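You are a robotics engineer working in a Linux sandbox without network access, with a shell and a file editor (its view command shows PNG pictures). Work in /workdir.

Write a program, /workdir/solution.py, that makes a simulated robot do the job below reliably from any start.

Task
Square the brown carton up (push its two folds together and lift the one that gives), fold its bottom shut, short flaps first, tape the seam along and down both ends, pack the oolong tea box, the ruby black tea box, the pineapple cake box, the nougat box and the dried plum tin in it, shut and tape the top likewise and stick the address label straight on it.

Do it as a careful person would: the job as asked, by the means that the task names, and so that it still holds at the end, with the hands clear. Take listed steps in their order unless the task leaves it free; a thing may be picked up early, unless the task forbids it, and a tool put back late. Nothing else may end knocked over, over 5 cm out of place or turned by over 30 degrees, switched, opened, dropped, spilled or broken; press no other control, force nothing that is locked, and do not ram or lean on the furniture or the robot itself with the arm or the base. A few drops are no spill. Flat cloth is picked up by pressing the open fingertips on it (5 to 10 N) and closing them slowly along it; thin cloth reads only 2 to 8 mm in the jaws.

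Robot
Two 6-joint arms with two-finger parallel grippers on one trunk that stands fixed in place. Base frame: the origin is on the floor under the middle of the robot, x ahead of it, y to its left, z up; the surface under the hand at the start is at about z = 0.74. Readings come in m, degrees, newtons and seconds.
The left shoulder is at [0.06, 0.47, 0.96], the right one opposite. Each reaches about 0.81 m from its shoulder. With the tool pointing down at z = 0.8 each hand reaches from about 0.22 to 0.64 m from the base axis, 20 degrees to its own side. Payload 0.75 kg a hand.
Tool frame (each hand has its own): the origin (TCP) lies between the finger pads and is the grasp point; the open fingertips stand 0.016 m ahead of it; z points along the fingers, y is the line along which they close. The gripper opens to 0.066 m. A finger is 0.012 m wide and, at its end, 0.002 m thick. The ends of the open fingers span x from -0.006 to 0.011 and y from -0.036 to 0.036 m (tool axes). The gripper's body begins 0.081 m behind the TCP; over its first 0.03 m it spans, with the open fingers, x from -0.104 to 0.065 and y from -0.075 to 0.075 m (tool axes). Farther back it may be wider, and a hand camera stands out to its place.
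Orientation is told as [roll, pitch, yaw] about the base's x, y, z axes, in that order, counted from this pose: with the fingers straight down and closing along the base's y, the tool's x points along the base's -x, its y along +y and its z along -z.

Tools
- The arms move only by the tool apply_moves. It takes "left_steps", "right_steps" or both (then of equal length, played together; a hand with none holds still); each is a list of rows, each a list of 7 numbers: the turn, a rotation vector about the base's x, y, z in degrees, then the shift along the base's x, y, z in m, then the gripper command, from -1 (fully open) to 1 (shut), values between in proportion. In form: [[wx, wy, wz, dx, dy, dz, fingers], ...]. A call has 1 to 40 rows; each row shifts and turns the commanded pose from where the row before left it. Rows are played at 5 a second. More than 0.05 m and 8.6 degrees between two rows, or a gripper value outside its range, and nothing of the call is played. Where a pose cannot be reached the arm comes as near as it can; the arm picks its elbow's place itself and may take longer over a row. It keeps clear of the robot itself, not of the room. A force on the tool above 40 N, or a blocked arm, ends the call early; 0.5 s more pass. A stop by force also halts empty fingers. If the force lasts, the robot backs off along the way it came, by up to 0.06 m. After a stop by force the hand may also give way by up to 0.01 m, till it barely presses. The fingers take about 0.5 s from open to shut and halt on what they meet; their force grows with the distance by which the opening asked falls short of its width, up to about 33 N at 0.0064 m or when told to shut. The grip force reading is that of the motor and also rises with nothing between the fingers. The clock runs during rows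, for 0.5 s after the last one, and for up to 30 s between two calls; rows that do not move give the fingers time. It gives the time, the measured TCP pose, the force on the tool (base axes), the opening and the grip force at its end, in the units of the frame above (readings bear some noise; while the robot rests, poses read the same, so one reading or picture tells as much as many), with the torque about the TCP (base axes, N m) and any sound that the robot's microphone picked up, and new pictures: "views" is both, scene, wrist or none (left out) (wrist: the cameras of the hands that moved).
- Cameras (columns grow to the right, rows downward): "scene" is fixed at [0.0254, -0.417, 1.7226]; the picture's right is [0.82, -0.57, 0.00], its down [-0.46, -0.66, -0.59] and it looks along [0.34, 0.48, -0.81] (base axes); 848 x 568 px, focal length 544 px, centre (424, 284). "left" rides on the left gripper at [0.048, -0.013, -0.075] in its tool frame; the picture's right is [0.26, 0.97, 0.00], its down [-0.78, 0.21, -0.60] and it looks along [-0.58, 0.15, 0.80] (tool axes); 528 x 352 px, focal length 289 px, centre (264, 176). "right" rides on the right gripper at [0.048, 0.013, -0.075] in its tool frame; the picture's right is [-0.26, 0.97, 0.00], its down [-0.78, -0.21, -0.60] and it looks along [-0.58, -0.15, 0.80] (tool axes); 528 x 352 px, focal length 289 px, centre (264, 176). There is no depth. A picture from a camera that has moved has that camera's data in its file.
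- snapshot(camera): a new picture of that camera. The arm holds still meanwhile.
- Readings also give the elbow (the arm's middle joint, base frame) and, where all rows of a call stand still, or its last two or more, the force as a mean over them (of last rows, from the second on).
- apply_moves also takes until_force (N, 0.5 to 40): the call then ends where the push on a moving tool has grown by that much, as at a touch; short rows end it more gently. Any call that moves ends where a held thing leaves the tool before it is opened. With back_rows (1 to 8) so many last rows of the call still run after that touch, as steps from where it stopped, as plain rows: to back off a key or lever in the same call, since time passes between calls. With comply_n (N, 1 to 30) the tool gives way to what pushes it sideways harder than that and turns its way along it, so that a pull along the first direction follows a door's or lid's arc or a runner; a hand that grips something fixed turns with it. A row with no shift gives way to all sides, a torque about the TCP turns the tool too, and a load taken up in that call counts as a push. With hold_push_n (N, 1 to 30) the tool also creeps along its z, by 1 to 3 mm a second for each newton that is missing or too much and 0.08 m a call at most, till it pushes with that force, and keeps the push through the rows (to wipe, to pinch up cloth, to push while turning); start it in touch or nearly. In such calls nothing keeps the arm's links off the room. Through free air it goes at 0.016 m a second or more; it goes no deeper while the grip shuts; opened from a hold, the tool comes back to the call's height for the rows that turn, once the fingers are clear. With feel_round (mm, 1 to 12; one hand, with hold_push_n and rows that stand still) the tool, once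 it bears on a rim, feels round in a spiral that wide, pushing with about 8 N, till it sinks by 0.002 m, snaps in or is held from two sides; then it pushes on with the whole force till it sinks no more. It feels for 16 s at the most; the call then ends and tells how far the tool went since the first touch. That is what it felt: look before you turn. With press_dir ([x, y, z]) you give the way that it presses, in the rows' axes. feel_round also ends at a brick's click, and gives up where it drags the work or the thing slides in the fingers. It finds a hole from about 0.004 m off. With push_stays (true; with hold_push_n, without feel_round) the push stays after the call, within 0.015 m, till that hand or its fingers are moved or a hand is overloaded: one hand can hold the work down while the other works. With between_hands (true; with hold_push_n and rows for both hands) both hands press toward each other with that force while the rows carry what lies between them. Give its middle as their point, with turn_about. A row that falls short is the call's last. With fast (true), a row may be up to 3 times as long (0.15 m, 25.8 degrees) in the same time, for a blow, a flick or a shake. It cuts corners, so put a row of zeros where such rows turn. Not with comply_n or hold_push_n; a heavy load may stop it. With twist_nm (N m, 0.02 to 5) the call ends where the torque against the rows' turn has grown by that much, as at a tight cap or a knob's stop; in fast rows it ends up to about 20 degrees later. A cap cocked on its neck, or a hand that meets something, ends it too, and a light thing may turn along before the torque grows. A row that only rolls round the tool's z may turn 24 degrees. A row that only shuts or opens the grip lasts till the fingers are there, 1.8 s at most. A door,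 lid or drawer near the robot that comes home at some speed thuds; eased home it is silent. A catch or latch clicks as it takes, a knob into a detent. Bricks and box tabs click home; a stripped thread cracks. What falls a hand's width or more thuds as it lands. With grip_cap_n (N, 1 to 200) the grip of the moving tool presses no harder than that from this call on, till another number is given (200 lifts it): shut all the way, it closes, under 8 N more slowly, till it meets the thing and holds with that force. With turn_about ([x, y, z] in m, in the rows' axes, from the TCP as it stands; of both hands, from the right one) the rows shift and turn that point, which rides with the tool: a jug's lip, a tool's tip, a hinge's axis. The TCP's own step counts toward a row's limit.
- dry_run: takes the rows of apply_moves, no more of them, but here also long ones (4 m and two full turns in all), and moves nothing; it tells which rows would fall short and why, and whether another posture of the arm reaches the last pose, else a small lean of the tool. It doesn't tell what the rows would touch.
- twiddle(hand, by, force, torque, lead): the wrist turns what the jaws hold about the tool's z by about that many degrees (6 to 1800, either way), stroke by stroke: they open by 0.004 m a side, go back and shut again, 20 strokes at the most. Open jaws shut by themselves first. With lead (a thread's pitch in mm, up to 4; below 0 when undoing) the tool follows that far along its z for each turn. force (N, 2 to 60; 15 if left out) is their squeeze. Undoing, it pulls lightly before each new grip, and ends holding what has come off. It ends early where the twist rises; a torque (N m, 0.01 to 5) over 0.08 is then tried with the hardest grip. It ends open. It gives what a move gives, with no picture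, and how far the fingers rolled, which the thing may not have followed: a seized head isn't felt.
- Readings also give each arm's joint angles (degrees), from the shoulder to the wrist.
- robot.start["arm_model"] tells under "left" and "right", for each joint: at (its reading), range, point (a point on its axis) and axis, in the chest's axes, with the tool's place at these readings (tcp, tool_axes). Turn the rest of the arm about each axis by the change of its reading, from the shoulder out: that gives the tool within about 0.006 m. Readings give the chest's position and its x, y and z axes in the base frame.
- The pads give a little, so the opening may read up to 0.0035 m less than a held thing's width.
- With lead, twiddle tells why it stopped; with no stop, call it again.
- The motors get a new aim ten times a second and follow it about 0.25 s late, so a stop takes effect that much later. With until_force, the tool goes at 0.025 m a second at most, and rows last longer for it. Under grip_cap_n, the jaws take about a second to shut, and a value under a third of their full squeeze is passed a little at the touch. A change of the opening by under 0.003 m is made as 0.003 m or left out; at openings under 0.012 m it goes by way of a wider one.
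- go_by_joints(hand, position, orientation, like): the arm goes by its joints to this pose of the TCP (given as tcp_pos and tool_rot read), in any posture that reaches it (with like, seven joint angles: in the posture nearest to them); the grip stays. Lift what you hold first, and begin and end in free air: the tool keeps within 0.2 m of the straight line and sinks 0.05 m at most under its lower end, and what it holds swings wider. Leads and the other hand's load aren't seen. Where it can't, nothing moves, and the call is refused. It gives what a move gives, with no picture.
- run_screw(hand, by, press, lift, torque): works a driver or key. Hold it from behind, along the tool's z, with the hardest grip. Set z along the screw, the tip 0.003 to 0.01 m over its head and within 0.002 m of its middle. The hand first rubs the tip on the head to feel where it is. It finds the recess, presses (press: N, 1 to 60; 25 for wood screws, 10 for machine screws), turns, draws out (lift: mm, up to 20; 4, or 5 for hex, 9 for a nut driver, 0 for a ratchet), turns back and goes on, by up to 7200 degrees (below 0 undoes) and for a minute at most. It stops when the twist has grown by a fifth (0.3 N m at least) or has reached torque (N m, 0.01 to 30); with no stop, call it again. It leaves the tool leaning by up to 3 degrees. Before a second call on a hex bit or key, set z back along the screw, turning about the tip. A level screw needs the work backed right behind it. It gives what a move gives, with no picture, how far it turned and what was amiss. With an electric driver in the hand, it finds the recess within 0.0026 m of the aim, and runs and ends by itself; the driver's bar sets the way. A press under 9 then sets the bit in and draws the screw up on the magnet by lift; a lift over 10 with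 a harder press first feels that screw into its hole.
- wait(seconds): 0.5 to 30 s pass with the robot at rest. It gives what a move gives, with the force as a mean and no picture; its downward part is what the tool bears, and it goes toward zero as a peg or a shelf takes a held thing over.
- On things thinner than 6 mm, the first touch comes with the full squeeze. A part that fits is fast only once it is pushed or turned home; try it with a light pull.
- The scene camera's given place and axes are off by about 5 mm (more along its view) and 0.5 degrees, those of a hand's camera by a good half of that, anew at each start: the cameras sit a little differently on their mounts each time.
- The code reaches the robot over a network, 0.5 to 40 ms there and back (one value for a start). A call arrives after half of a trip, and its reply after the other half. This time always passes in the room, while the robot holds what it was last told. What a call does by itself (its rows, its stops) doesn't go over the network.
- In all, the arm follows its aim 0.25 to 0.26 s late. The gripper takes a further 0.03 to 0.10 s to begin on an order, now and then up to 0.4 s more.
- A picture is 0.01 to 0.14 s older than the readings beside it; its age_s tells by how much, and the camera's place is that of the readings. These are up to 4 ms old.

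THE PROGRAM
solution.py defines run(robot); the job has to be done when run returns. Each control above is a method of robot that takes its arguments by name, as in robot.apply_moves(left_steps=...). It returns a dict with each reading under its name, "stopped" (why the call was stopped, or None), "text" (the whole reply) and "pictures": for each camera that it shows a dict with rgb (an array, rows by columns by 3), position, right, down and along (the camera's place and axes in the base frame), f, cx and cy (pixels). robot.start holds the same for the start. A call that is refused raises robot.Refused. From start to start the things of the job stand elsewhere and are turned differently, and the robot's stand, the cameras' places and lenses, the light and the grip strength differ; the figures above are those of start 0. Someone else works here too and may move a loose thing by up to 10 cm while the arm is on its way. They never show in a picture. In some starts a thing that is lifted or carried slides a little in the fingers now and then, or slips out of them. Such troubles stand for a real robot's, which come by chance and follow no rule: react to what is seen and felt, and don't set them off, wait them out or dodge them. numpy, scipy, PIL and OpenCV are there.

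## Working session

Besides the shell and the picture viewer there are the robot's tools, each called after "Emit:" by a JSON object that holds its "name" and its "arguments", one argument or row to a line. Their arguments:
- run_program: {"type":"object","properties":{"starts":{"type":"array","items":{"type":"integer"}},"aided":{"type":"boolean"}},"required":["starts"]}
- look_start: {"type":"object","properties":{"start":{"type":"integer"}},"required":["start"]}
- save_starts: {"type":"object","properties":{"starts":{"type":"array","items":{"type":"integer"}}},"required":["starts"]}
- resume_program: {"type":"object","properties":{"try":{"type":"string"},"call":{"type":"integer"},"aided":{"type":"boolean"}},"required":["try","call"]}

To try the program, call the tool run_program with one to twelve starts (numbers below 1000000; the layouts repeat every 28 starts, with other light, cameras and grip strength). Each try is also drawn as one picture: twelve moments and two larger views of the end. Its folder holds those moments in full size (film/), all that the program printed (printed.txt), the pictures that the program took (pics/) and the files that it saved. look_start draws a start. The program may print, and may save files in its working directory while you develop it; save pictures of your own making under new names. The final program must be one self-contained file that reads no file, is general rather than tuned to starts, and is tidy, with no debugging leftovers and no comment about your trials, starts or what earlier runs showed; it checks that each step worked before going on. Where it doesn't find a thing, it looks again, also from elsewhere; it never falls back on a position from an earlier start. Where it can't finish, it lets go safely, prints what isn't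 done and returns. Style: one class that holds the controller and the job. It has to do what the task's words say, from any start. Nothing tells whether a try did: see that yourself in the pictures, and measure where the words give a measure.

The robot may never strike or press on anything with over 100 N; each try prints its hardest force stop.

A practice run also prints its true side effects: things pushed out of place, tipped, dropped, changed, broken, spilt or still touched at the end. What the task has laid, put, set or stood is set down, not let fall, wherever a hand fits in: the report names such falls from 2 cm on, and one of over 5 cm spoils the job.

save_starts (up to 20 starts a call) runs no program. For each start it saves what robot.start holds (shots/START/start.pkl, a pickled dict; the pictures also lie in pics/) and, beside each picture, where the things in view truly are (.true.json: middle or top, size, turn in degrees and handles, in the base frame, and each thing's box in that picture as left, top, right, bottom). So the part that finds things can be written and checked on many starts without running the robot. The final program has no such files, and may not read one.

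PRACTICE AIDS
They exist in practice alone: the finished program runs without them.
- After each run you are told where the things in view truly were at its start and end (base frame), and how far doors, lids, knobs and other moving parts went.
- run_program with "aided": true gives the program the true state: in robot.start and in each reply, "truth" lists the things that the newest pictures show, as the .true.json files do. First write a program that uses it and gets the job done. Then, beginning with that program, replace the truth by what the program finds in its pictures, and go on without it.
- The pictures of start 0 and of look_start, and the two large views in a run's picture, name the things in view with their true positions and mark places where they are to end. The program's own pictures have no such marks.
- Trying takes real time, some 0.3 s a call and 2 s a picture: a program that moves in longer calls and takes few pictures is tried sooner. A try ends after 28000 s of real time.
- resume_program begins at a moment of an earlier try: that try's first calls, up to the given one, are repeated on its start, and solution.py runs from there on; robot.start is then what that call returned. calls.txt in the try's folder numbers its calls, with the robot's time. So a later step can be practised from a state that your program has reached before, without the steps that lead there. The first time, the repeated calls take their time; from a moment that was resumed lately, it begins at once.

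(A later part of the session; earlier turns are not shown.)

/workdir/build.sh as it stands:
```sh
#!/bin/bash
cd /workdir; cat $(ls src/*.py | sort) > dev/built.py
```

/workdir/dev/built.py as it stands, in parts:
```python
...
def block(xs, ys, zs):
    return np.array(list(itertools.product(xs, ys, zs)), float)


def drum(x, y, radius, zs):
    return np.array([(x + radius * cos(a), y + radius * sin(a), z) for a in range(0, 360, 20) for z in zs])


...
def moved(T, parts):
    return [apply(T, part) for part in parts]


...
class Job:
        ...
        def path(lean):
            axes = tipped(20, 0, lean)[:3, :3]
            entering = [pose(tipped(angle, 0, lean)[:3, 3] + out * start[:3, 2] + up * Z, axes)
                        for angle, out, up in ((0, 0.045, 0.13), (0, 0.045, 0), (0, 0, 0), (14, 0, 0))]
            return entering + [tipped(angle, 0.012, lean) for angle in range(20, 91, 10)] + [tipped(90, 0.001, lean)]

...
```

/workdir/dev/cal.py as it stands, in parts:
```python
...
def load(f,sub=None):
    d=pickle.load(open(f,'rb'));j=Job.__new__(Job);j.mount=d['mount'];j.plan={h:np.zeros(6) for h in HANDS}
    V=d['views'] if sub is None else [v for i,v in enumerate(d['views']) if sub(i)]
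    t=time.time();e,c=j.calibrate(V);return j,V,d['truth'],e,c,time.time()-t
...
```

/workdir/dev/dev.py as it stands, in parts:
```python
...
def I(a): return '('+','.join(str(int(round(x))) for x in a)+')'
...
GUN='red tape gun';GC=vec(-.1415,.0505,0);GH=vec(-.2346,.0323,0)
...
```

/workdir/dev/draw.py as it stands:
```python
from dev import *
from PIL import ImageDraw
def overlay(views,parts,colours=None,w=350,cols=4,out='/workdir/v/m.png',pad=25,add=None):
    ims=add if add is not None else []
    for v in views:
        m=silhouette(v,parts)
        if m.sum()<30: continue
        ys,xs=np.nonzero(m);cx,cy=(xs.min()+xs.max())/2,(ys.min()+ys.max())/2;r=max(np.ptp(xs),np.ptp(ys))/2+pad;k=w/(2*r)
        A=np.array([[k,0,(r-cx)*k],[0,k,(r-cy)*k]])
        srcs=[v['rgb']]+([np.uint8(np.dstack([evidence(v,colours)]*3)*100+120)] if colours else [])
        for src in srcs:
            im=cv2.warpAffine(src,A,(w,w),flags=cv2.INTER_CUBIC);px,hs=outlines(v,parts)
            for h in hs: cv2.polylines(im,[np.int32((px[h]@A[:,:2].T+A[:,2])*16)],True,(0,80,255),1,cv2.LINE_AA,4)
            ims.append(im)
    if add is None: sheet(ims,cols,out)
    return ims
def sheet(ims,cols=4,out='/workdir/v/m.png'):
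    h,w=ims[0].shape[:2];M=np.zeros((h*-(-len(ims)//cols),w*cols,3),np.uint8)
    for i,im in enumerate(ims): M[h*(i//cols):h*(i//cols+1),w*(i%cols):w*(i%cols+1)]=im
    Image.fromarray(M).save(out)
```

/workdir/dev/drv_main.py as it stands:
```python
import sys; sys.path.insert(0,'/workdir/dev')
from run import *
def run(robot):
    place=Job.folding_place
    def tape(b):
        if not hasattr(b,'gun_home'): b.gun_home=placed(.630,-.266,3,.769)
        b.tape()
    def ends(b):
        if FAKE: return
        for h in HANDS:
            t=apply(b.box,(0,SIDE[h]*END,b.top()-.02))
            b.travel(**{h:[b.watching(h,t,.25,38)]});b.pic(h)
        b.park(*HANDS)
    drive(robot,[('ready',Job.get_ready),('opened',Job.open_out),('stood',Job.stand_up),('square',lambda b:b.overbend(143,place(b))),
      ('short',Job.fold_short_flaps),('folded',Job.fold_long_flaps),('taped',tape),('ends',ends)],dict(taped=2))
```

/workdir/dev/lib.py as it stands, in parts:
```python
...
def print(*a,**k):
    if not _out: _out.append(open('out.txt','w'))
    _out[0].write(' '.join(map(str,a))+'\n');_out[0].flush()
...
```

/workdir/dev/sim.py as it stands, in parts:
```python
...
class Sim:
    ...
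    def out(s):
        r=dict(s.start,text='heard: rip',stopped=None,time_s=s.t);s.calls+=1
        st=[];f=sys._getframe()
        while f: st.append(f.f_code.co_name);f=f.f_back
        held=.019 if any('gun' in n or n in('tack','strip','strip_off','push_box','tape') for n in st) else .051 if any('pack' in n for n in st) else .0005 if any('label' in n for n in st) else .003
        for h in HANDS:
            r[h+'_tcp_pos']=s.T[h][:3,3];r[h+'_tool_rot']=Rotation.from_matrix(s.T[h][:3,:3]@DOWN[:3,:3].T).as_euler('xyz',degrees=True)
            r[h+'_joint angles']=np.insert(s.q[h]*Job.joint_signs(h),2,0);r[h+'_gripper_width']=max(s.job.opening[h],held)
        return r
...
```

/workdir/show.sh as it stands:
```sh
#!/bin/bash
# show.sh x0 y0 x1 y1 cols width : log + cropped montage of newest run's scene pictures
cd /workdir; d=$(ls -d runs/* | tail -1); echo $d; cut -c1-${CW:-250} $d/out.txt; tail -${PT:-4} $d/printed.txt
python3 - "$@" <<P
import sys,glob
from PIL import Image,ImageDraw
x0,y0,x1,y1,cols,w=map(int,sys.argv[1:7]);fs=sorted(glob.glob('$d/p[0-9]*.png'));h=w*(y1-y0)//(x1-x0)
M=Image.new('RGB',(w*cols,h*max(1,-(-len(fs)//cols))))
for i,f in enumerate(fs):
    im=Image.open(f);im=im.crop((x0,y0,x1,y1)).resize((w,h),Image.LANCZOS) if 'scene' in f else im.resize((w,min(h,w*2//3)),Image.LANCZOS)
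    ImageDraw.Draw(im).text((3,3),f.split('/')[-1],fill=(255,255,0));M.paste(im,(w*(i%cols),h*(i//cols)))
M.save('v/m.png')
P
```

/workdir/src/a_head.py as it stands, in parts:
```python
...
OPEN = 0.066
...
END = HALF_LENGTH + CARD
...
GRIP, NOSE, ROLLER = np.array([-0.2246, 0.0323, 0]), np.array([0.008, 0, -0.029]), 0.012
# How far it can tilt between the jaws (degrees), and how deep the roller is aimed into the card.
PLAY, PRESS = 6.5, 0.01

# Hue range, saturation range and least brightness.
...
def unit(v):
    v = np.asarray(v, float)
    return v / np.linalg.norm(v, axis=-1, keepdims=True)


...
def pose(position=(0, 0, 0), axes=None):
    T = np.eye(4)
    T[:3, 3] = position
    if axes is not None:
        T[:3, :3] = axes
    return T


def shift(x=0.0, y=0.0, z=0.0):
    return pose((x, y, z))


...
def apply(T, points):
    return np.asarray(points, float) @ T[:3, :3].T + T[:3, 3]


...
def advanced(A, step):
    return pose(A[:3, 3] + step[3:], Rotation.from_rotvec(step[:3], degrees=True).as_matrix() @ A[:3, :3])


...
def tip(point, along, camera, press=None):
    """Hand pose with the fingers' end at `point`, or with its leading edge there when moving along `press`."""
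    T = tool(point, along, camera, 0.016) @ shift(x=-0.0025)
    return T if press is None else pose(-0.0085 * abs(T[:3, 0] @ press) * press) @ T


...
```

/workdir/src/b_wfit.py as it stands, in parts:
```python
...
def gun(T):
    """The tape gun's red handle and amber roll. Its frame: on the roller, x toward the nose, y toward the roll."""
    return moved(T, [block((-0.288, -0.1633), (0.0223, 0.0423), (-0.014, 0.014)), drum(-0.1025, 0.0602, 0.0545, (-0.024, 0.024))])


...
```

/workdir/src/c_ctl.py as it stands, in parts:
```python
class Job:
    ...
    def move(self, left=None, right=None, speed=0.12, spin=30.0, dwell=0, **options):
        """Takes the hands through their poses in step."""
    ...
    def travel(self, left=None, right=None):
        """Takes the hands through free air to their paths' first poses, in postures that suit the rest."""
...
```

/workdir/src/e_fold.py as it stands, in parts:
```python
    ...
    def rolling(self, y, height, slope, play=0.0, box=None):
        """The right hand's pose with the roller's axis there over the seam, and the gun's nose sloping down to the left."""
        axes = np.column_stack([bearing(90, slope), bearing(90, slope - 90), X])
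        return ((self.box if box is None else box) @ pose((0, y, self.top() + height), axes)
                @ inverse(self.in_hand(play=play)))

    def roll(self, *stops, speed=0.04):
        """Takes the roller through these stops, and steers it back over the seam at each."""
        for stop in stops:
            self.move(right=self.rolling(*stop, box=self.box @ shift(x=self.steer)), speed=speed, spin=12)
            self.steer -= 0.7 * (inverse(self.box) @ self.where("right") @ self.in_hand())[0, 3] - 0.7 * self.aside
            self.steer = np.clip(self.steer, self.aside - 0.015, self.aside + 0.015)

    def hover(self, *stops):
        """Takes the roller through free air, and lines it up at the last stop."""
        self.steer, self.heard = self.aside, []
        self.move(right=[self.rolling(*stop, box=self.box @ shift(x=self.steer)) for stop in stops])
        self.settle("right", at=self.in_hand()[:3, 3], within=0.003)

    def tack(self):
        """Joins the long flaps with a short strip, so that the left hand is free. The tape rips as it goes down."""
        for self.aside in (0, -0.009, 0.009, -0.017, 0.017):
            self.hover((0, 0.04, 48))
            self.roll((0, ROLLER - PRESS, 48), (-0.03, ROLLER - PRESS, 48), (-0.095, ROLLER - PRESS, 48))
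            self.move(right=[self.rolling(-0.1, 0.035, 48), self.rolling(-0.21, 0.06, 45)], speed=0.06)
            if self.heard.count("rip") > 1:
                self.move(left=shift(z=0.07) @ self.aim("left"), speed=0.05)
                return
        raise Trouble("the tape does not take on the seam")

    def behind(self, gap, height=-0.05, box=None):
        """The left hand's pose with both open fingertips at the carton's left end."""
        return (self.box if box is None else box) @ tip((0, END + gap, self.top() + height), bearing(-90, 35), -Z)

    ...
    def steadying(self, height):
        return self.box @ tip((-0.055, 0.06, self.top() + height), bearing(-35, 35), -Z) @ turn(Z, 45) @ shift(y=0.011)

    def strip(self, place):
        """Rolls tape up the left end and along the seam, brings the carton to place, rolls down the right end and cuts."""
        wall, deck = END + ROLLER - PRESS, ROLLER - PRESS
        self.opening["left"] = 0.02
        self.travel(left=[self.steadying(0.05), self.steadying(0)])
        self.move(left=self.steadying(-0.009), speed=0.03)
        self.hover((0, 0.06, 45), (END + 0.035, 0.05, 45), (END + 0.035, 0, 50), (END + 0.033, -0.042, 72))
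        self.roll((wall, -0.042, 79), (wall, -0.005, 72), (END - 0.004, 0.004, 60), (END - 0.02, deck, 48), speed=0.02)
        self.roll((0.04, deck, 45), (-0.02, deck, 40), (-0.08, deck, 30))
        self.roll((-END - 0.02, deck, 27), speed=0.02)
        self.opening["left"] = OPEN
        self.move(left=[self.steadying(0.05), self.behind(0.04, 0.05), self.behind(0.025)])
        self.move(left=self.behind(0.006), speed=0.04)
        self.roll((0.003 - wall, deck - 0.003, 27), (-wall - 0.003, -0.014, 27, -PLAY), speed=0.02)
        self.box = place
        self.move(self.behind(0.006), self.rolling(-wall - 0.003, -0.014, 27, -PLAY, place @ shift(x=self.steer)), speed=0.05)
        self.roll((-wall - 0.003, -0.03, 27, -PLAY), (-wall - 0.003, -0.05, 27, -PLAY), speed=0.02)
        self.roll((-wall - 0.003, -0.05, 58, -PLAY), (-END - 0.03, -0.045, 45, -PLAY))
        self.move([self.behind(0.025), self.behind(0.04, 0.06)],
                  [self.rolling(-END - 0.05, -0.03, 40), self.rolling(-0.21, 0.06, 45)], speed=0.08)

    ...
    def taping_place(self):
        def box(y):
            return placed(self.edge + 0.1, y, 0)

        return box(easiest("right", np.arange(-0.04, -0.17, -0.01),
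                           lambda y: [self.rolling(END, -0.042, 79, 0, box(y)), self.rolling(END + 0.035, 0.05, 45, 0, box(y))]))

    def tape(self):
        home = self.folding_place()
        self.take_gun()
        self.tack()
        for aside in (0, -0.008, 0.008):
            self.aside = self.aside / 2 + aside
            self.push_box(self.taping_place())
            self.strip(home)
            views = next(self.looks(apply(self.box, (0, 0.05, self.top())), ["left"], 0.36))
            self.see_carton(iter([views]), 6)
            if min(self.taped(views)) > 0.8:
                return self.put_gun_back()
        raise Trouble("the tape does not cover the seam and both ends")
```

Emit:
{"name": "resume_program", "arguments": {
  "try": "070_start0",
  "call": 157,
  "aided": true
}}

```text
start 0: the program ran to its end; ended at 399 s after 123 calls; force stops 0; side effects: parcel back bottom is still touched; parcel front bottom is still touched; parcel gun is still touched; picture: runs/079_start0/film.png
truly, at the start (base frame, m): brown carton middle [0.47, 0.155, 0.742], turned -90.0 degrees; oolong tea box middle [0.555, 0.452, 0.766], turned -92.0 degrees; brown carton inside top [0.425, 0.155, 0.818], turned -90.0 degrees; ruby black tea box middle [0.551, 0.358, 0.766], turned -92.0 degrees; pineapple cake box middle [0.442, 0.456, 0.764], turned -92.0 degrees; nougat box middle [0.438, 0.362, 0.764], turned -92.0 degrees; dried plum tin middle [0.343, 0.413, 0.766], turned -92.0 degrees; address label middle [0.419, -0.387, 0.815], turned -91.0 degrees; label feeder middle [0.445, -0.388, 0.777], turned -91.0 degrees; white parts board middle [0.455, 0.409, 0.743], turned -92.0 degrees; brown carton left bottom flap middle [0.385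, 0.19, 0.748], turned to 0.0 degrees (shut 90.0, open 0.0); brown carton front bottom flap middle [0.381, 0.155, 0.742], turned to 0.0 degrees (shut 90.0, open 0.0); brown carton left wall middle [0.47, 0.19, 0.748], turned to 2.0 degrees (shut 90.0, open 0.0); red tape gun middle [0.492, -0.218, 0.769], turned 3.0 degrees; brown carton left top flap middle [0.555, 0.19, 0.748], turned to 0.0 degrees (shut 90.0, open 0.0); brown carton front top flap middle [0.559, 0.155, 0.742], turned to 0.0 degrees (shut 90.0, open 0.0)
truly, at the end (base frame, m): brown carton middle [0.31, 0.016, 0.866], turned -86.0 degrees; oolong tea box middle [0.555, 0.452, 0.766], turned -92.0 degrees; brown carton inside top [0.387, 0.021, 0.911], turned -86.0 degrees; ruby black tea box middle [0.551, 0.358, 0.766], turned -92.0 degrees; pineapple cake box middle [0.442, 0.456, 0.764], turned -92.0 degrees; nougat box middle [0.438, 0.362, 0.764], turned -92.0 degrees; dried plum tin middle [0.343, 0.413, 0.766], turned -92.0 degrees; address label middle [0.419, -0.387, 0.815], turned -91.0 degrees; brown carton left bottom flap middle [0.382, 0.096, 0.913], turned to 90.0 degrees (shut 90.0, open 0.0); brown carton left wall middle [0.379, 0.134, 0.866], turned to 91.1 degrees (shut 90.0, open 0.0); brown carton back bottom flap middle [0.425, 0.027, 0.917], turned to 90.3 degrees (shut 90.0, open 0.0); brown carton front bottom flap middle [0.348, 0.018, 0.917], turned to 90.3 degrees (shut 90.0, open 0.0); brown carton back wall middle [0.463, 0.03, 0.866], turned to 88.9 degrees (shut 90.0, open 0.0); red tape gun middle [0.409, -0.238, 1.107], turned 93.0 degrees; brown carton right bottom flap middle [0.391, -0.051, 0.913], turned to 90.0 degrees (shut 90.0, open 0.0); brown carton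 front top flap middle [0.311, 0.016, 0.778], turned to 1.3 degrees (shut 90.0, open 0.0)
truly, parts that move: brown carton left bottom flap turns from 90 (shut) to 0 (open) degrees: 0 at the start, 0 to 90 on the way, 90 at the end; brown carton front bottom flap turns from 90 (shut) to 0 (open) degrees: 0 at the start, 0 to 90.3 on the way, 90.3 at the end; brown carton left wall turns from 90 (shut) to 0 (open) degrees: 2 at the start, 2 to 91.2 on the way, 91.1 at the end; brown carton left top flap turns from 90 (shut) to 0 (open) degrees: 0 at the start, 0 to 0 on the way, 0 at the end; brown carton front top flap turns from 90 (shut) to 0 (open) degrees: 0 at the start, 0 to 1.4 on the way, 1.3 at the end; brown carton back bottom flap turns from 90 (shut) to 0 (open) degrees: 90.3 at the start, 90.3 to 90.3 on the way, 90.3 at the end; brown carton back wall turns from 90 (shut) to 0 (open) degrees: 88.8 at the start, 88.8 to 88.9 on the way, 88.9 at the end; brown carton right bottom flap turns from 90 (shut) to 0 (open) degrees: 90 at the start, 90 to 90 on the way, 90 at the end
```

```bash
cd /workdir && d=$(ls -d runs/* | tail -1); grep -v '!!' $d/out.txt | cut -c1-150
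```

```text
   fit1 red n2 (409,-243,2) q0.57 sd(1,0,0)
       carton(310,16,866,-86,90) Kbf=90 fbf=90 lbf=90 rbf=90 
   fit2 red n2 (417,-244,3) q0.41 sd(1,0,0)
   fit3 red n3 (-28,-1,-6,-13) q0.46 sd(0,0,1,0)
   in hand (99,-32,208)
       GUN (2,-228,977) phi=47 bank=-0 skew=0 | b=-29 p=-1.3 in(102,-36,213)
SAVED gun call 176
## x 0 slope 45 deep 28
[182] 251s rips ['rip', 'rip', 'rip', 'rip']  r:(383,-225,1102) e(1,-1,14) r(3,-1,-1) F(4,4,1) w22 
       GUN (1,-83,930) phi=39 bank=2 skew=2 | b=-28 p=3.2 in(101,-18,214)
## x 0 slope 45 deep 10
[191] 263s rips ['rip']  r:(388,-222,1113) e(0,1,7) r(2,0,-1) F(4,2,0) w22 
       GUN (-3,-91,929) phi=43 bank=0 skew=1 | b=-29 p=0.4 in(106,-29,212)
## x 0 slope 45 deep 14
[199] 274s rips ['rip', 'rip', 'rip', 'rip']  r:(387,-220,1111) e(0,3,9) r(2,0,-1) F(4,3,0) w22 
       GUN (-2,-86,930) phi=42 bank=-0 skew=1 | b=-29 p=1.2 in(104,-26,212)
## x 0 slope 45 deep 18
[205] 284s rips ['rip', 'rip']  r:(388,-221,1107) e(1,2,9) r(2,0,-1) F(4,4,0) w22 
       GUN (0,-84,929) phi=41 bank=1 skew=1 | b=-29 p=2.5 in(103,-21,213)
## x 0 slope 45 deep 22
[211] 294s rips ['rip', 'rip', 'rip', 'rip']  r:(385,-221,1105) e(0,2,11) r(2,0,-1) F(3,3,1) w22 
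       GUN (-2,-82,929) phi=40 bank=1 skew=1 | b=-28 p=2.7 in(103,-20,214)
## x 0 slope 30 deep 14
[218] 304s rips ['rip', 'rip']  r:(391,-264,1064) e(0,2,5) r(2,0,-1) F(4,3,-1) w22 
       GUN (-6,-80,930) phi=26 bank=-0 skew=-1 | b=-31 p=2.4 in(114,-22,216)
## x 0 slope 30 deep 20
[225] 314s rips ['rip', 'rip']  r:(390,-264,1060) e(1,2,7) r(2,0,-1) F(4,1,-2) w22 
       GUN (-2,-79,929) phi=25 bank=1 skew=-0 | b=-30 p=2.9 in(110,-19,218)
## x 0 slope 30 deep 26
[231] 324s rips ['rip', 'rip', 'rip']  r:(390,-264,1054) e(0,2,7) r(2,0,-2) F(4,3,0) w23 
       GUN (0,-76,930) phi=23 bank=1 skew=1 | b=-29 p=4.7 in(109,-12,218)
## x 6 slope 45 deep 26
[238] 334s rips ['rip', 'rip', 'rip']  r:(392,-218,1102) e(0,4,12) r(3,0,-2) F(3,3,2) w22 
       GUN (9,-69,929) phi=38 bank=2 skew=1 | b=-28 p=4.3 in(103,-13,221)
## x 10 slope 45 deep 26
[244] 344s rips ['rip']  r:(400,-218,1102) e(0,4,12) r(3,0,-1) F(4,4,1) w23 
       GUN (20,-68,930) phi=37 bank=2 skew=2 | b=-27 p=4.9 in(99,-11,222)
## x 14 slope 45 deep 26
[250] 354s rips []  r:(404,-217,1103) e(1,5,13) r(3,0,-1) F(2,3,1) w22 
       GUN (25,-69,929) phi=38 bank=2 skew=2 | b=-27 p=4.5 in(98,-13,223)
## x -6 slope 45 deep 26
[258] 366s rips ['rip', 'rip', 'rip', 'rip']  r:(379,-224,1105) e(-2,-1,15) r(3,-1,-1) F(4,3,0) w22 
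       GUN (6,-76,930) phi=39 bank=4 skew=2 | b=-26 p=4.0 in(95,-15,225)
## x -10 slope 45 deep 26
[265] 376s rips ['rip', 'rip', 'rip']  r:(375,-223,1103) e(0,0,13) r(2,0,-1) F(3,4,2) w22 
       GUN (0,-73,930) phi=38 bank=3 skew=3 | b=-26 p=4.6 in(96,-12,224)
## x -14 slope 45 deep 26
[272] 387s rips ['rip', 'rip', 'rip']  r:(373,-222,1101) e(1,2,10) r(3,0,-2) F(3,3,3) w23 
       GUN (-1,-69,930) phi=37 bank=3 skew=3 | b=-26 p=5.3 in(97,-9,224)
## x -18 slope 45 deep 26
[278] 397s rips ['rip', 'rip', 'rip']  r:(368,-221,1102) e(1,3,12) r(3,0,-2) F(3,3,3) w23 
       GUN (-10,-69,930) phi=37 bank=2 skew=2 | b=-27 p=5.0 in(101,-11,222)
SAVED exp call 280
```

```bash
cd /workdir && cat > /tmp/gf.py <<'E'
import sys,glob;sys.path.insert(0,'/workdir/dev')
from draw import *
ims=[]
for fn in sorted(glob.glob('/workdir/runs/07[26789]*/fit*.pkl')):
    f=pickle.load(open(fn,'rb'))
    if f['colours'][0]!='red': continue
    c=f['parts'][0];ax=np.column_stack([unit(c[4]-c[0]),unit(c[2]-c[0]),unit(c[1]-c[0])]);T=pose(c[0]-ax@vec(-.288,.0223,-.014),ax)
    def shape(p):
        G=advanced(T@pose(GRIP),np.r_[p[:3],p[3:6]])@pose(-GRIP)
        return moved(G,[block((-.288+p[6],-.1633),(.0323-p[7],.0323+p[7]),(-p[8],p[8])),drum(-.1025,.0602+p[11],p[9],(-p[10],p[10]))])
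    p,q,sd=fit(f['views'],f['colours'],shape,[0]*7+[.01,.014,.0545,.024,0],[3]*3+[.005]*3+[.008,.003,.003,.003,.003,.003],search=False)
    G=advanced(T@pose(GRIP),np.r_[p[:3],p[3:6]])@pose(-GRIP)
    t=f['truth'][GUN] if f['truth'] and GUN in f['truth'] else None
    print(fn[14:17],fn[-7:-4],f['by'][:16],len(f['views']),'q%.2f'%q,np.round(p[6:]*1000,1),'sd',np.round(sd[6:]*1000,1),'c old/new-true',I((apply(T,GC)-t['centre'])*1000),I((apply(G,GC)-t['centre'])*1000),'h',I((apply(T,GH)-t['handles'][0])*1000),I((apply(G,GH)-t['handles'][0])*1000))
E
python3 /tmp/gf.py
```

```text
072 001 locate 2 q0.62 [-3.8 10.  14.4 53.7 23.4 -1. ] sd [3.1 0.9 2.3 1.1 2.1 1.6] c old/new-true (-3,-4,0) (-1,-3,1) h (-3,-2,0) (-1,-2,1)
072 002 locate 2 q0.59 [-0.1 11.2 14.  55.4 24.8 -0.8] sd [8.  0.6 2.9 0.8 1.2 1. ] c old/new-true (6,-3,0) (4,-2,0) h (6,-2,0) (4,-1,0)
072 003 locate 3 q0.49 [-3.1 10.4 14.1 53.1 24.2  0.5] sd [3.7 0.4 1.3 0.5 0.5 0.7] c old/new-true (2,-3,1) (1,-4,3) h (2,-3,2) (1,-3,3)
072 005 locate 3 q0.47 [ 0.   9.6 15.  52.5 24.8  2.1] sd [8.  0.2 0.6 0.5 1.  0.7] c old/new-true (-1,-2,3) (1,-3,1) h (-1,-2,2) (-1,-2,2)
076 001 locate 2 q0.64 [-4.3 10.1 14.6 53.5 23.4 -0.6] sd [3.1 0.9 2.3 1.2 2.1 1.6] c old/new-true (-2,-4,0) (-1,-3,1) h (-3,-2,0) (-2,-2,1)
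076 002 locate 2 q0.56 [-0.8 10.7 14.  52.4 26.8 -2.7] sd [5.7 0.6 2.9 0.8 1.1 1. ] c old/new-true (-1,-3,0) (1,-2,-1) h (-1,-3,0) (1,-2,0)
076 003 locate 3 q0.51 [-2.2 10.6 13.9 53.2 23.2 -0.8] sd [0.9 0.4 1.1 0.5 0.6 0.7] c old/new-true (1,-6,5) (1,-3,4) h (0,-6,4) (-1,-4,3)
076 005 locate 3 q0.56 [-0.2 10.7 14.4 52.9 23.9 -0.6] sd [1.  0.2 0.5 0.5 0.8 0.6] c old/new-true (-2,-3,4) (0,-3,4) h (-2,-4,3) (-1,-3,3)
077 001 locate 2 q0.64 [-4.3 10.1 14.6 53.5 23.4 -0.6] sd [3.1 0.9 2.3 1.2 2.1 1.6] c old/new-true (-2,-4,0) (-1,-3,1) h (-3,-2,0) (-2,-2,1)
077 002 locate 2 q0.58 [-0.  11.  13.9 55.1 24.7 -1. ] sd [8.  0.6 2.9 0.9 1.  1. ] c old/new-true (8,-3,0) (6,-2,0) h (8,-2,0) (6,-1,0)
077 003 locate 2 q0.57 [-2.9 10.9 13.8 55.2 23.8 -0.7] sd [4.3 0.7 2.9 1.4 1.8 1.2] c old/new-true (-1,-2,0) (-1,-2,0) h (-1,-2,0) (-1,-1,-1)
077 004 locate 3 q0.53 [ 0.4 10.5 14.2 53.3 23.8  0. ] sd [1.2 0.4 1.  0.5 0.6 0.7] c old/new-true (0,-6,5) (0,-6,6) h (0,-6,5) (0,-6,5)
077 005 locate 3 q0.54 [ 0.  10.5 14.  53.4 23.9  0.5] sd [1.4 0.3 1.1 0.6 0.8 0.7] c old/new-true (1,-5,5) (0,-5,5) h (4,-6,5) (1,-5,5)
078 001 locate 2 q0.66 [-4.6 10.1 14.6 53.9 24.  -0.9] sd [3.  0.9 2.4 1.2 2.1 1.6] c old/new-true (-1,-4,0) (-1,-3,0) h (-1,-2,0) (-1,-2,1)
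078 002 locate 2 q0.60 [-0.8 11.  14.  54.8 26.3 -0.9] sd [5.9 0.6 2.9 0.8 1.  0.9] c old/new-true (5,-3,0) (4,-2,-1) h (5,-2,0) (4,-1,0)
078 003 locate 3 q0.51 [ 0.5 10.4 14.3 53.7 23.5  0.3] sd [3.3 0.4 1.2 0.5 0.7 0.7] c old/new-true (0,-5,5) (1,-6,6) h (0,-6,4) (0,-6,5)
078 004 locate 3 q0.53 [-3.2 10.1 14.5 53.3 23.5  0.9] sd [2.3 0.3 1.2 0.5 0.8 0.7] c old/new-true (3,-5,2) (1,-4,3) h (5,-3,3) (2,-3,4)
078 006 locate 3 q0.50 [-0.2 10.2 14.4 52.5 24.5  1.1] sd [1.3 0.2 0.8 0.6 1.  0.8] c old/new-true (-1,-4,1) (1,-3,1) h (3,-3,2) (-1,-2,2)
078 009 locate 3 q0.56 [-3.9  9.9 15.1 51.7 24.4  0.7] sd [1.1 0.3 0.8 0.5 0.9 0.7] c old/new-true (-2,-4,7) (0,-3,3) h (0,-6,4) (0,-3,1)
078 012 locate 3 q0.50 [-3.6 10.1 14.7 51.7 24.6  0.4] sd [1.3 0.2 0.7 0.5 0.9 0.8] c old/new-true (-2,-4,7) (0,-2,4) h (0,-6,5) (0,-3,2)
079 001 locate 2 q0.65 [-4.6 10.1 14.5 53.9 24.  -0.9] sd [3.  0.9 2.4 1.2 2.1 1.6] c old/new-true (-1,-4,0) (-1,-3,0) h (-1,-2,0) (-1,-2,0)
079 002 locate 2 q0.60 [-0.4 11.  14.1 54.4 25.5 -1.4] sd [5.8 0.5 2.9 0.7 1.  1. ] c old/new-true (7,-3,0) (4,-3,0) h (7,-3,0) (4,-2,1)
079 003 locate 3 q0.48 [-0.2  9.2 15.3 53.4 24.3  0.1] sd [2.1 0.5 1.3 0.5 0.5 0.7] c old/new-true (1,-4,4) (2,-5,3) h (0,-5,4) (2,-6,3)
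```

```bash
cd /workdir && python3 - <<'E'
s=open('src/e_fold.py').read()
a=s.index("        for self.aside in (0, -0.009");b=s.index("            if self.heard.count")
s=s[:a]+'''        for self.aside in (-0.003, -0.012, 0.006, -0.02, 0.014):
            self.hover((0, 0.04, 48))
            self.roll(*[(y, ROLLER - PRESS, 48, PLAY) for y in (0.005, -0.025, -0.085)])
            self.move(right=[self.rolling(-0.1, 0.035, 48), self.rolling(-0.21, 0.06, 45)], speed=0.06)
'''+s[b:]
s=s.replace('self.heard.count("rip") > 1','self.heard.count("rip") > 2')
a=s.index("        wall, deck = END + ROLLER - PRESS");b=s.index("        self.move([self.behind(0.025), self.behind(0.04, 0.06)],\n                  [self.rolling(-END - 0.05")
s=s[:a]+'''        wall, deck = END + ROLLER - PRESS, ROLLER - PRESS
        self.opening["left"] = 0.02
        self.travel(left=[self.steadying(0.05), self.steadying(0)])
        self.move(left=self.steadying(-0.013), speed=0.03)
        self.hover((0, 0.06, 45), (END + 0.04, 0.05, 45), (END + 0.04, 0, 50), (END + 0.038, -0.042, 70))
        self.roll((wall, -0.042, 82, PLAY), (wall, -0.005, 72, PLAY), (wall + 0.004, 0.007, 60, PLAY),
                  (END - 0.008, deck + 0.004, 50, PLAY), speed=0.02)
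        self.roll((0.06, deck, 46, PLAY), (0, deck, 42, PLAY), (-0.07, deck, 32, PLAY))
        self.roll((-END - 0.012, deck + 0.002, 27, PLAY), (-END - 0.028, 0, 27), speed=0.02)
        self.opening["left"] = OPEN
        self.move(left=[self.steadying(0.05), self.behind(0.04, 0.05), self.behind(0.025)])
        self.move(left=self.behind(0.006), speed=0.04)
        self.roll((-wall - 0.002, -0.016, 27, -PLAY), speed=0.02)
        self.box = place
        self.move(self.behind(0.006), self.rolling(-wall - 0.002, -0.016, 27, -PLAY, place @ shift(x=self.steer)), speed=0.05)
        self.roll(*[(-wall - 0.002, height, 27, -PLAY) for height in (0.002, -0.025, -0.05)], speed=0.02)
        self.roll((-wall - 0.002, -0.05, 58, -PLAY), (-END - 0.03, -0.045, 45, -PLAY))
'''+s[b:]
s=s.replace("tip((-0.055, 0.06,","tip((-0.048, 0.06,")
s=s.replace('''        for aside in (0, -0.008, 0.008):
            self.aside = self.aside / 2 + aside
''','''        for self.aside in (-0.004, -0.011, 0.003):
''')
open('src/e_fold.py','w').write(s)
s=open('src/a_head.py').read()
s=s.replace("PLAY, PRESS = 6.5, 0.01\n","PLAY, PRESS = 6.5, 0.011\n").replace("aimed into the card.","aimed into the card beyond that.")
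open('src/a_head.py','w').write(s)
s=open('src/b_wfit.py').read()
s=s.replace("block((-0.288, -0.1633), (0.0223, 0.0423), (-0.014, 0.014)), drum(-0.1025, 0.0602, 0.0545,","block((-0.29, -0.1633), (0.022, 0.0426), (-0.0143, 0.0143)), drum(-0.1025, 0.0602, 0.0535,")
open('src/b_wfit.py','w').write(s)
E
./build.sh; cp dev/drv_main.py solution.py; sed -i "s/heard: rip/heard: rip, rip/" dev/sim.py; python3 dev/sim.py 0 1 3 6
```

```text
0 (0.47, 0.155, 0) 264s 101 calls {} ["FAILED taped Trouble('the right hand cannot reach') line [1114, 1072, 1027, 547]"] 0 swings []
1 (0.42, 0.205, 0) 269s 105 calls {} ["FAILED taped Trouble('the right hand cannot reach') line [1114, 1072, 1027, 547]"] 0 swings []
3 (0.52, 0.155, 0) 268s 102 calls {} ["FAILED taped Trouble('the right hand cannot reach') line [1114, 1072, 1027, 547]"] 2 swings ['swing l stand_up', 'swing l looks']
6 (0.47, 0.005, 0) 263s 101 calls {} ["FAILED taped Trouble('the right hand cannot reach') line [1114, 1072, 1027, 547]"] 0 swings []
```

Emit:
{"name": "resume_program", "arguments": {
  "try": "070_start0",
  "call": 157,
  "aided": true
}}

```text
start 0: the program ran to its end; ended at 285 s after 65 calls; force stops 0; side effects: parcel front bottom is still touched; parcel gun is still touched; picture: runs/080_start0/film.png
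truly, at the start (base frame, m): brown carton middle [0.47, 0.155, 0.742], turned -90.0 degrees; oolong tea box middle [0.555, 0.452, 0.766], turned -92.0 degrees; brown carton inside top [0.425, 0.155, 0.818], turned -90.0 degrees; ruby black tea box middle [0.551, 0.358, 0.766], turned -92.0 degrees; pineapple cake box middle [0.442, 0.456, 0.764], turned -92.0 degrees; nougat box middle [0.438, 0.362, 0.764], turned -92.0 degrees; dried plum tin middle [0.343, 0.413, 0.766], turned -92.0 degrees; address label middle [0.419, -0.387, 0.815], turned -91.0 degrees; label feeder middle [0.445, -0.388, 0.777], turned -91.0 degrees; white parts board middle [0.455, 0.409, 0.743], turned -92.0 degrees; brown carton left bottom flap middle [0.385, 0.19, 0.748], turned to 0.0 degrees (shut 90.0, open 0.0); brown carton front bottom flap middle [0.381, 0.155, 0.742], turned to 0.0 degrees (shut 90.0, open 0.0); brown carton left wall middle [0.47, 0.19, 0.748], turned to 2.0 degrees (shut 90.0, open 0.0); red tape gun middle [0.492, -0.218, 0.769], turned 3.0 degrees; brown carton left top flap middle [0.555, 0.19, 0.748], turned to 0.0 degrees (shut 90.0, open 0.0); brown carton front top flap middle [0.559, 0.155, 0.742], turned to 0.0 degrees (shut 90.0, open 0.0)
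truly, at the end (base frame, m): brown carton middle [0.319, -0.092, 0.866], turned -91.0 degrees; oolong tea box middle [0.555, 0.452, 0.766], turned -92.0 degrees; brown carton inside top [0.396, -0.094, 0.911], turned -91.0 degrees; pineapple cake box middle [0.442, 0.456, 0.764], turned -92.0 degrees; nougat box middle [0.438, 0.362, 0.764], turned -92.0 degrees; dried plum tin middle [0.343, 0.413, 0.766], turned -92.0 degrees; address label middle [0.419, -0.387, 0.815], turned -91.0 degrees; brown carton left bottom flap middle [0.398, -0.019, 0.913], turned to 90.0 degrees (shut 90.0, open 0.0); brown carton front bottom flap middle [0.357, -0.093, 0.917], turned to 90.3 degrees (shut 90.0, open 0.0); brown carton left wall middle [0.398, 0.019, 0.866], turned to 91.2 degrees (shut 90.0, open 0.0); brown carton back bottom flap middle [0.435, -0.092, 0.917], turned to 90.3 degrees (shut 90.0, open 0.0); red tape gun middle [0.387, 0.052, 1.027], turned 90.0 degrees; brown carton right bottom flap middle [0.394, -0.166, 0.913], turned to 90.0 degrees (shut 90.0, open 0.0); brown carton back wall middle [0.473, -0.092, 0.866], turned to 88.8 degrees (shut 90.0, open 0.0); brown carton left top flap middle [0.398, 0.019, 0.782], turned to 0.0 degrees (shut 90.0, open 0.0); brown carton front top flap middle [0.319, -0.092, 0.778], turned to -0.7 degrees (shut 90.0, open 0.0)
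truly, parts that move: brown carton left bottom flap turns from 90 (shut) to 0 (open) degrees: 0 at the start, 0 to 90 on the way, 90 at the end; brown carton front bottom flap turns from 90 (shut) to 0 (open) degrees: 0 at the start, 0 to 90.3 on the way, 90.3 at the end; brown carton left wall turns from 90 (shut) to 0 (open) degrees: 2 at the start, 2 to 91.2 on the way, 91.2 at the end; brown carton left top flap turns from 90 (shut) to 0 (open) degrees: 0 at the start, 0 to 0 on the way, 0 at the end; brown carton front top flap turns from 90 (shut) to 0 (open) degrees: 0 at the start, -0.7 to 1.4 on the way, -0.7 at the end; brown carton back bottom flap turns from 90 (shut) to 0 (open) degrees: 90.3 at the start, 90.3 to 90.3 on the way, 90.3 at the end; brown carton back wall turns from 90 (shut) to 0 (open) degrees: 88.8 at the start, 88.8 to 88.8 on the way, 88.8 at the end; brown carton right bottom flap turns from 90 (shut) to 0 (open) degrees: 90 at the start, 90 to 90 on the way, 90 at the end
```

```bash
cd /workdir && CW=150 ./show.sh 200 100 700 450 2 700 | grep -v "^\[.*s [a-z_]* " | tail -62
```

```text
runs/080_start0
   fit1 red n2 (409,-243,3) q0.59 sd(1,0,0)
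       carton(310,16,866,-86,90) Kbf=90 fbf=90 lbf=90 rbf=90 
   fit2 red n2 (409,-243,3) q0.46 sd(1,0,0)
   fit3 red n3 (-33,-2,-14,-20) q0.42 sd(0,0,0,1)
   in hand (113,-32,211)
       GUN (-4,-224,971) phi=47 bank=-1 skew=-1 | b=-31 p=-1.2 in(113,-36,216)
       GUN (2,-11,942) phi=51 bank=2 skew=2 | b=-31 p=-1.5 in(115,-37,214)
  [189] !! heard: rip
       GUN (3,-6,930) phi=51 bank=3 skew=2 | b=-31 p=0.4 in(116,-29,215)
  [191] !! heard: rip
       GUN (-2,-31,931) phi=50 bank=3 skew=2 | b=-30 p=1.5 in(113,-24,217)
  [193] !! heard: rip
       GUN (-2,-89,931) phi=49 bank=3 skew=2 | b=-31 p=1.8 in(113,-24,216)
  [195] !! heard: snap
       GUN (10,-214,982) phi=46 bank=4 skew=2 | b=-31 p=-1.5 in(113,-37,216)
       GUN (10,-216,981) phi=46 bank=4 skew=2 | b=-31 p=-2.1 in(113,-39,216)
       GUN (-31,-321,982) phi=46 bank=5 skew=5 | b=-31 p=-1.6 in(111,-38,217)
       carton(316,-92,866,-91,90) GUN (-12,-208,982) phi=46 bank=5 skew=-0 | b=-31 p=-1.7 in(112,-39,217)
       GUN (-12,-208,982) phi=46 bank=5 skew=0 | b=-31 p=-1.7 in(111,-39,217)
   fit4 card n2 (395,-97,-1,91,90,90,95,90) q0.59 sd(0,1,0,1,6,3,6,6)
       GUN (-13,-207,982) phi=46 bank=5 skew=-0 | b=-31 p=-1.2 in(112,-37,217)
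       GUN (13,-217,981) phi=47 bank=4 skew=1 | b=-31 p=-1.8 in(113,-39,216)
   fit5 red n3 (-30,-1,-18,-15) q0.48 sd(0,0,0,0)
       GUN (13,-217,981) phi=47 bank=4 skew=1 | b=-31 p=-1.8 in(113,-39,216)
   in hand (109,-32,218)
       GUN (13,-217,981) phi=47 bank=4 skew=1 | b=-31 p=-1.8 in(113,-39,216)
       carton(319,-92,866,-91,90) GUN (13,-217,982) phi=47 bank=5 skew=1 | b=-31 p=-1.7 in(112,-38,217)
       GUN (-16,141,876) phi=72 bank=-1 skew=-2 | b=-31 p=-2.2 in(115,-39,213)
       GUN (-11,138,876) phi=73 bank=0 skew=-1 | b=-31 p=-2.5 in(115,-40,213)
FAILED taped Trouble('the right hand cannot reach') line [1114, 1072, 1027, 547]
       GUN (-11,138,876) phi=73 bank=0 skew=-1 | b=-31 p=-2.5 in(115,-40,213)
```

View /workdir/v/m.png

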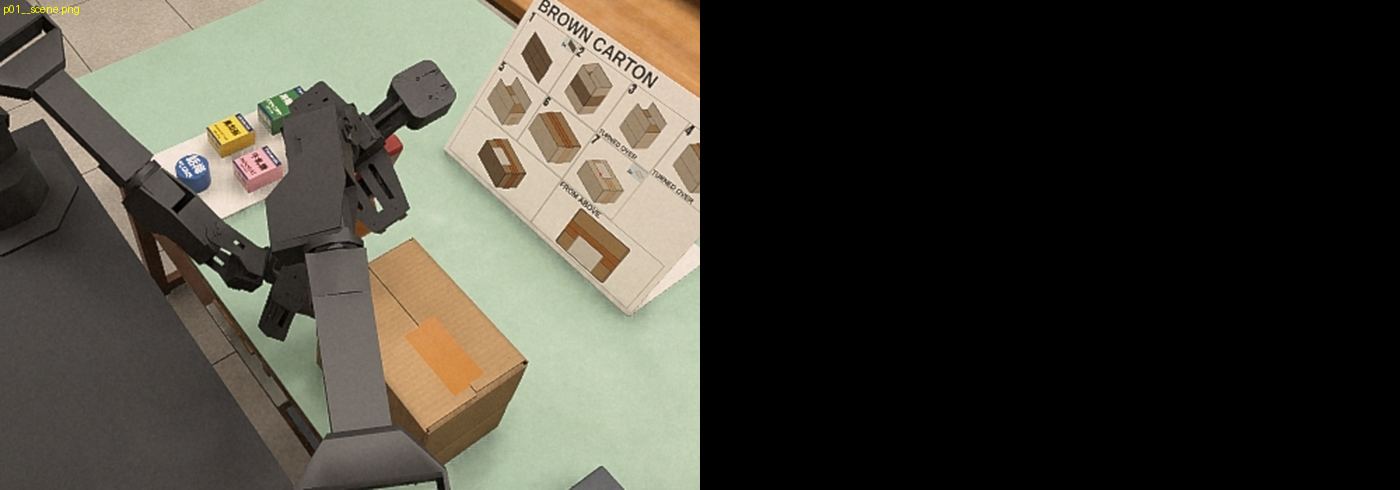

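```bash
cd /workdir && python3 - <<'E'
s=open('src/e_fold.py').read()
s=s.replace("(wall, -0.042, 82, PLAY), (wall, -0.005, 72, PLAY)","(wall, -0.042, 78, PLAY), (wall, -0.005, 70, PLAY)")
s=s.replace("[self.rolling(END, -0.042, 79, 0, box(y)), self.rolling(END + 0.035, 0.05, 45, 0, box(y))]","[self.rolling(END, -0.042, 78, PLAY, box(y)), self.rolling(END + 0.04, 0.05, 45, 0, box(y))]")
s=s.replace("wall, deck = END + ROLLER - PRESS, ROLLER - PRESS","wall, deck = END + ROLLER - 0.011, ROLLER - PRESS")
s=s.replace("(END - 0.008, deck + 0.004, 50, PLAY)","(END - 0.008, deck + 0.007, 50, PLAY)").replace("(-END - 0.012, deck + 0.002, 27, PLAY)","(-END - 0.014, deck + 0.005, 27, PLAY)").replace("(-0.07, deck, 32, PLAY)","(-0.07, deck + 0.003, 32, PLAY)")
open('src/e_fold.py','w').write(s)
s=open('src/a_head.py').read()
s=s.replace("PLAY, PRESS = 6.5, 0.011\n","PLAY, PRESS = 6.5, 0.016\n")
open('src/a_head.py','w').write(s)
E
./build.sh; python3 dev/sim.py
```

```text
0 (0.47, 0.155, 0) 331s 126 calls {} [] 0 swings 
1 (0.42, 0.205, 0) 337s 130 calls {} [] 0 swings 
2 (0.47, 0.205, 1) 333s 126 calls {} [] 0 swings 
3 (0.52, 0.155, 0) 335s 127 calls {} [] 2 swings 
4 (0.52, 0.155, 1) 336s 127 calls {} [] 2 swings 
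5 (0.42, 0.055, 1) 330s 126 calls {} [] 0 swings 
6 (0.47, 0.005, 0) 328s 126 calls {} [] 0 swings 
7 (0.47, 0.005, 1) 328s 126 calls {} [] 0 swings 
8 (0.42, 0.105, 0) 331s 126 calls {} [] 0 swings 
```

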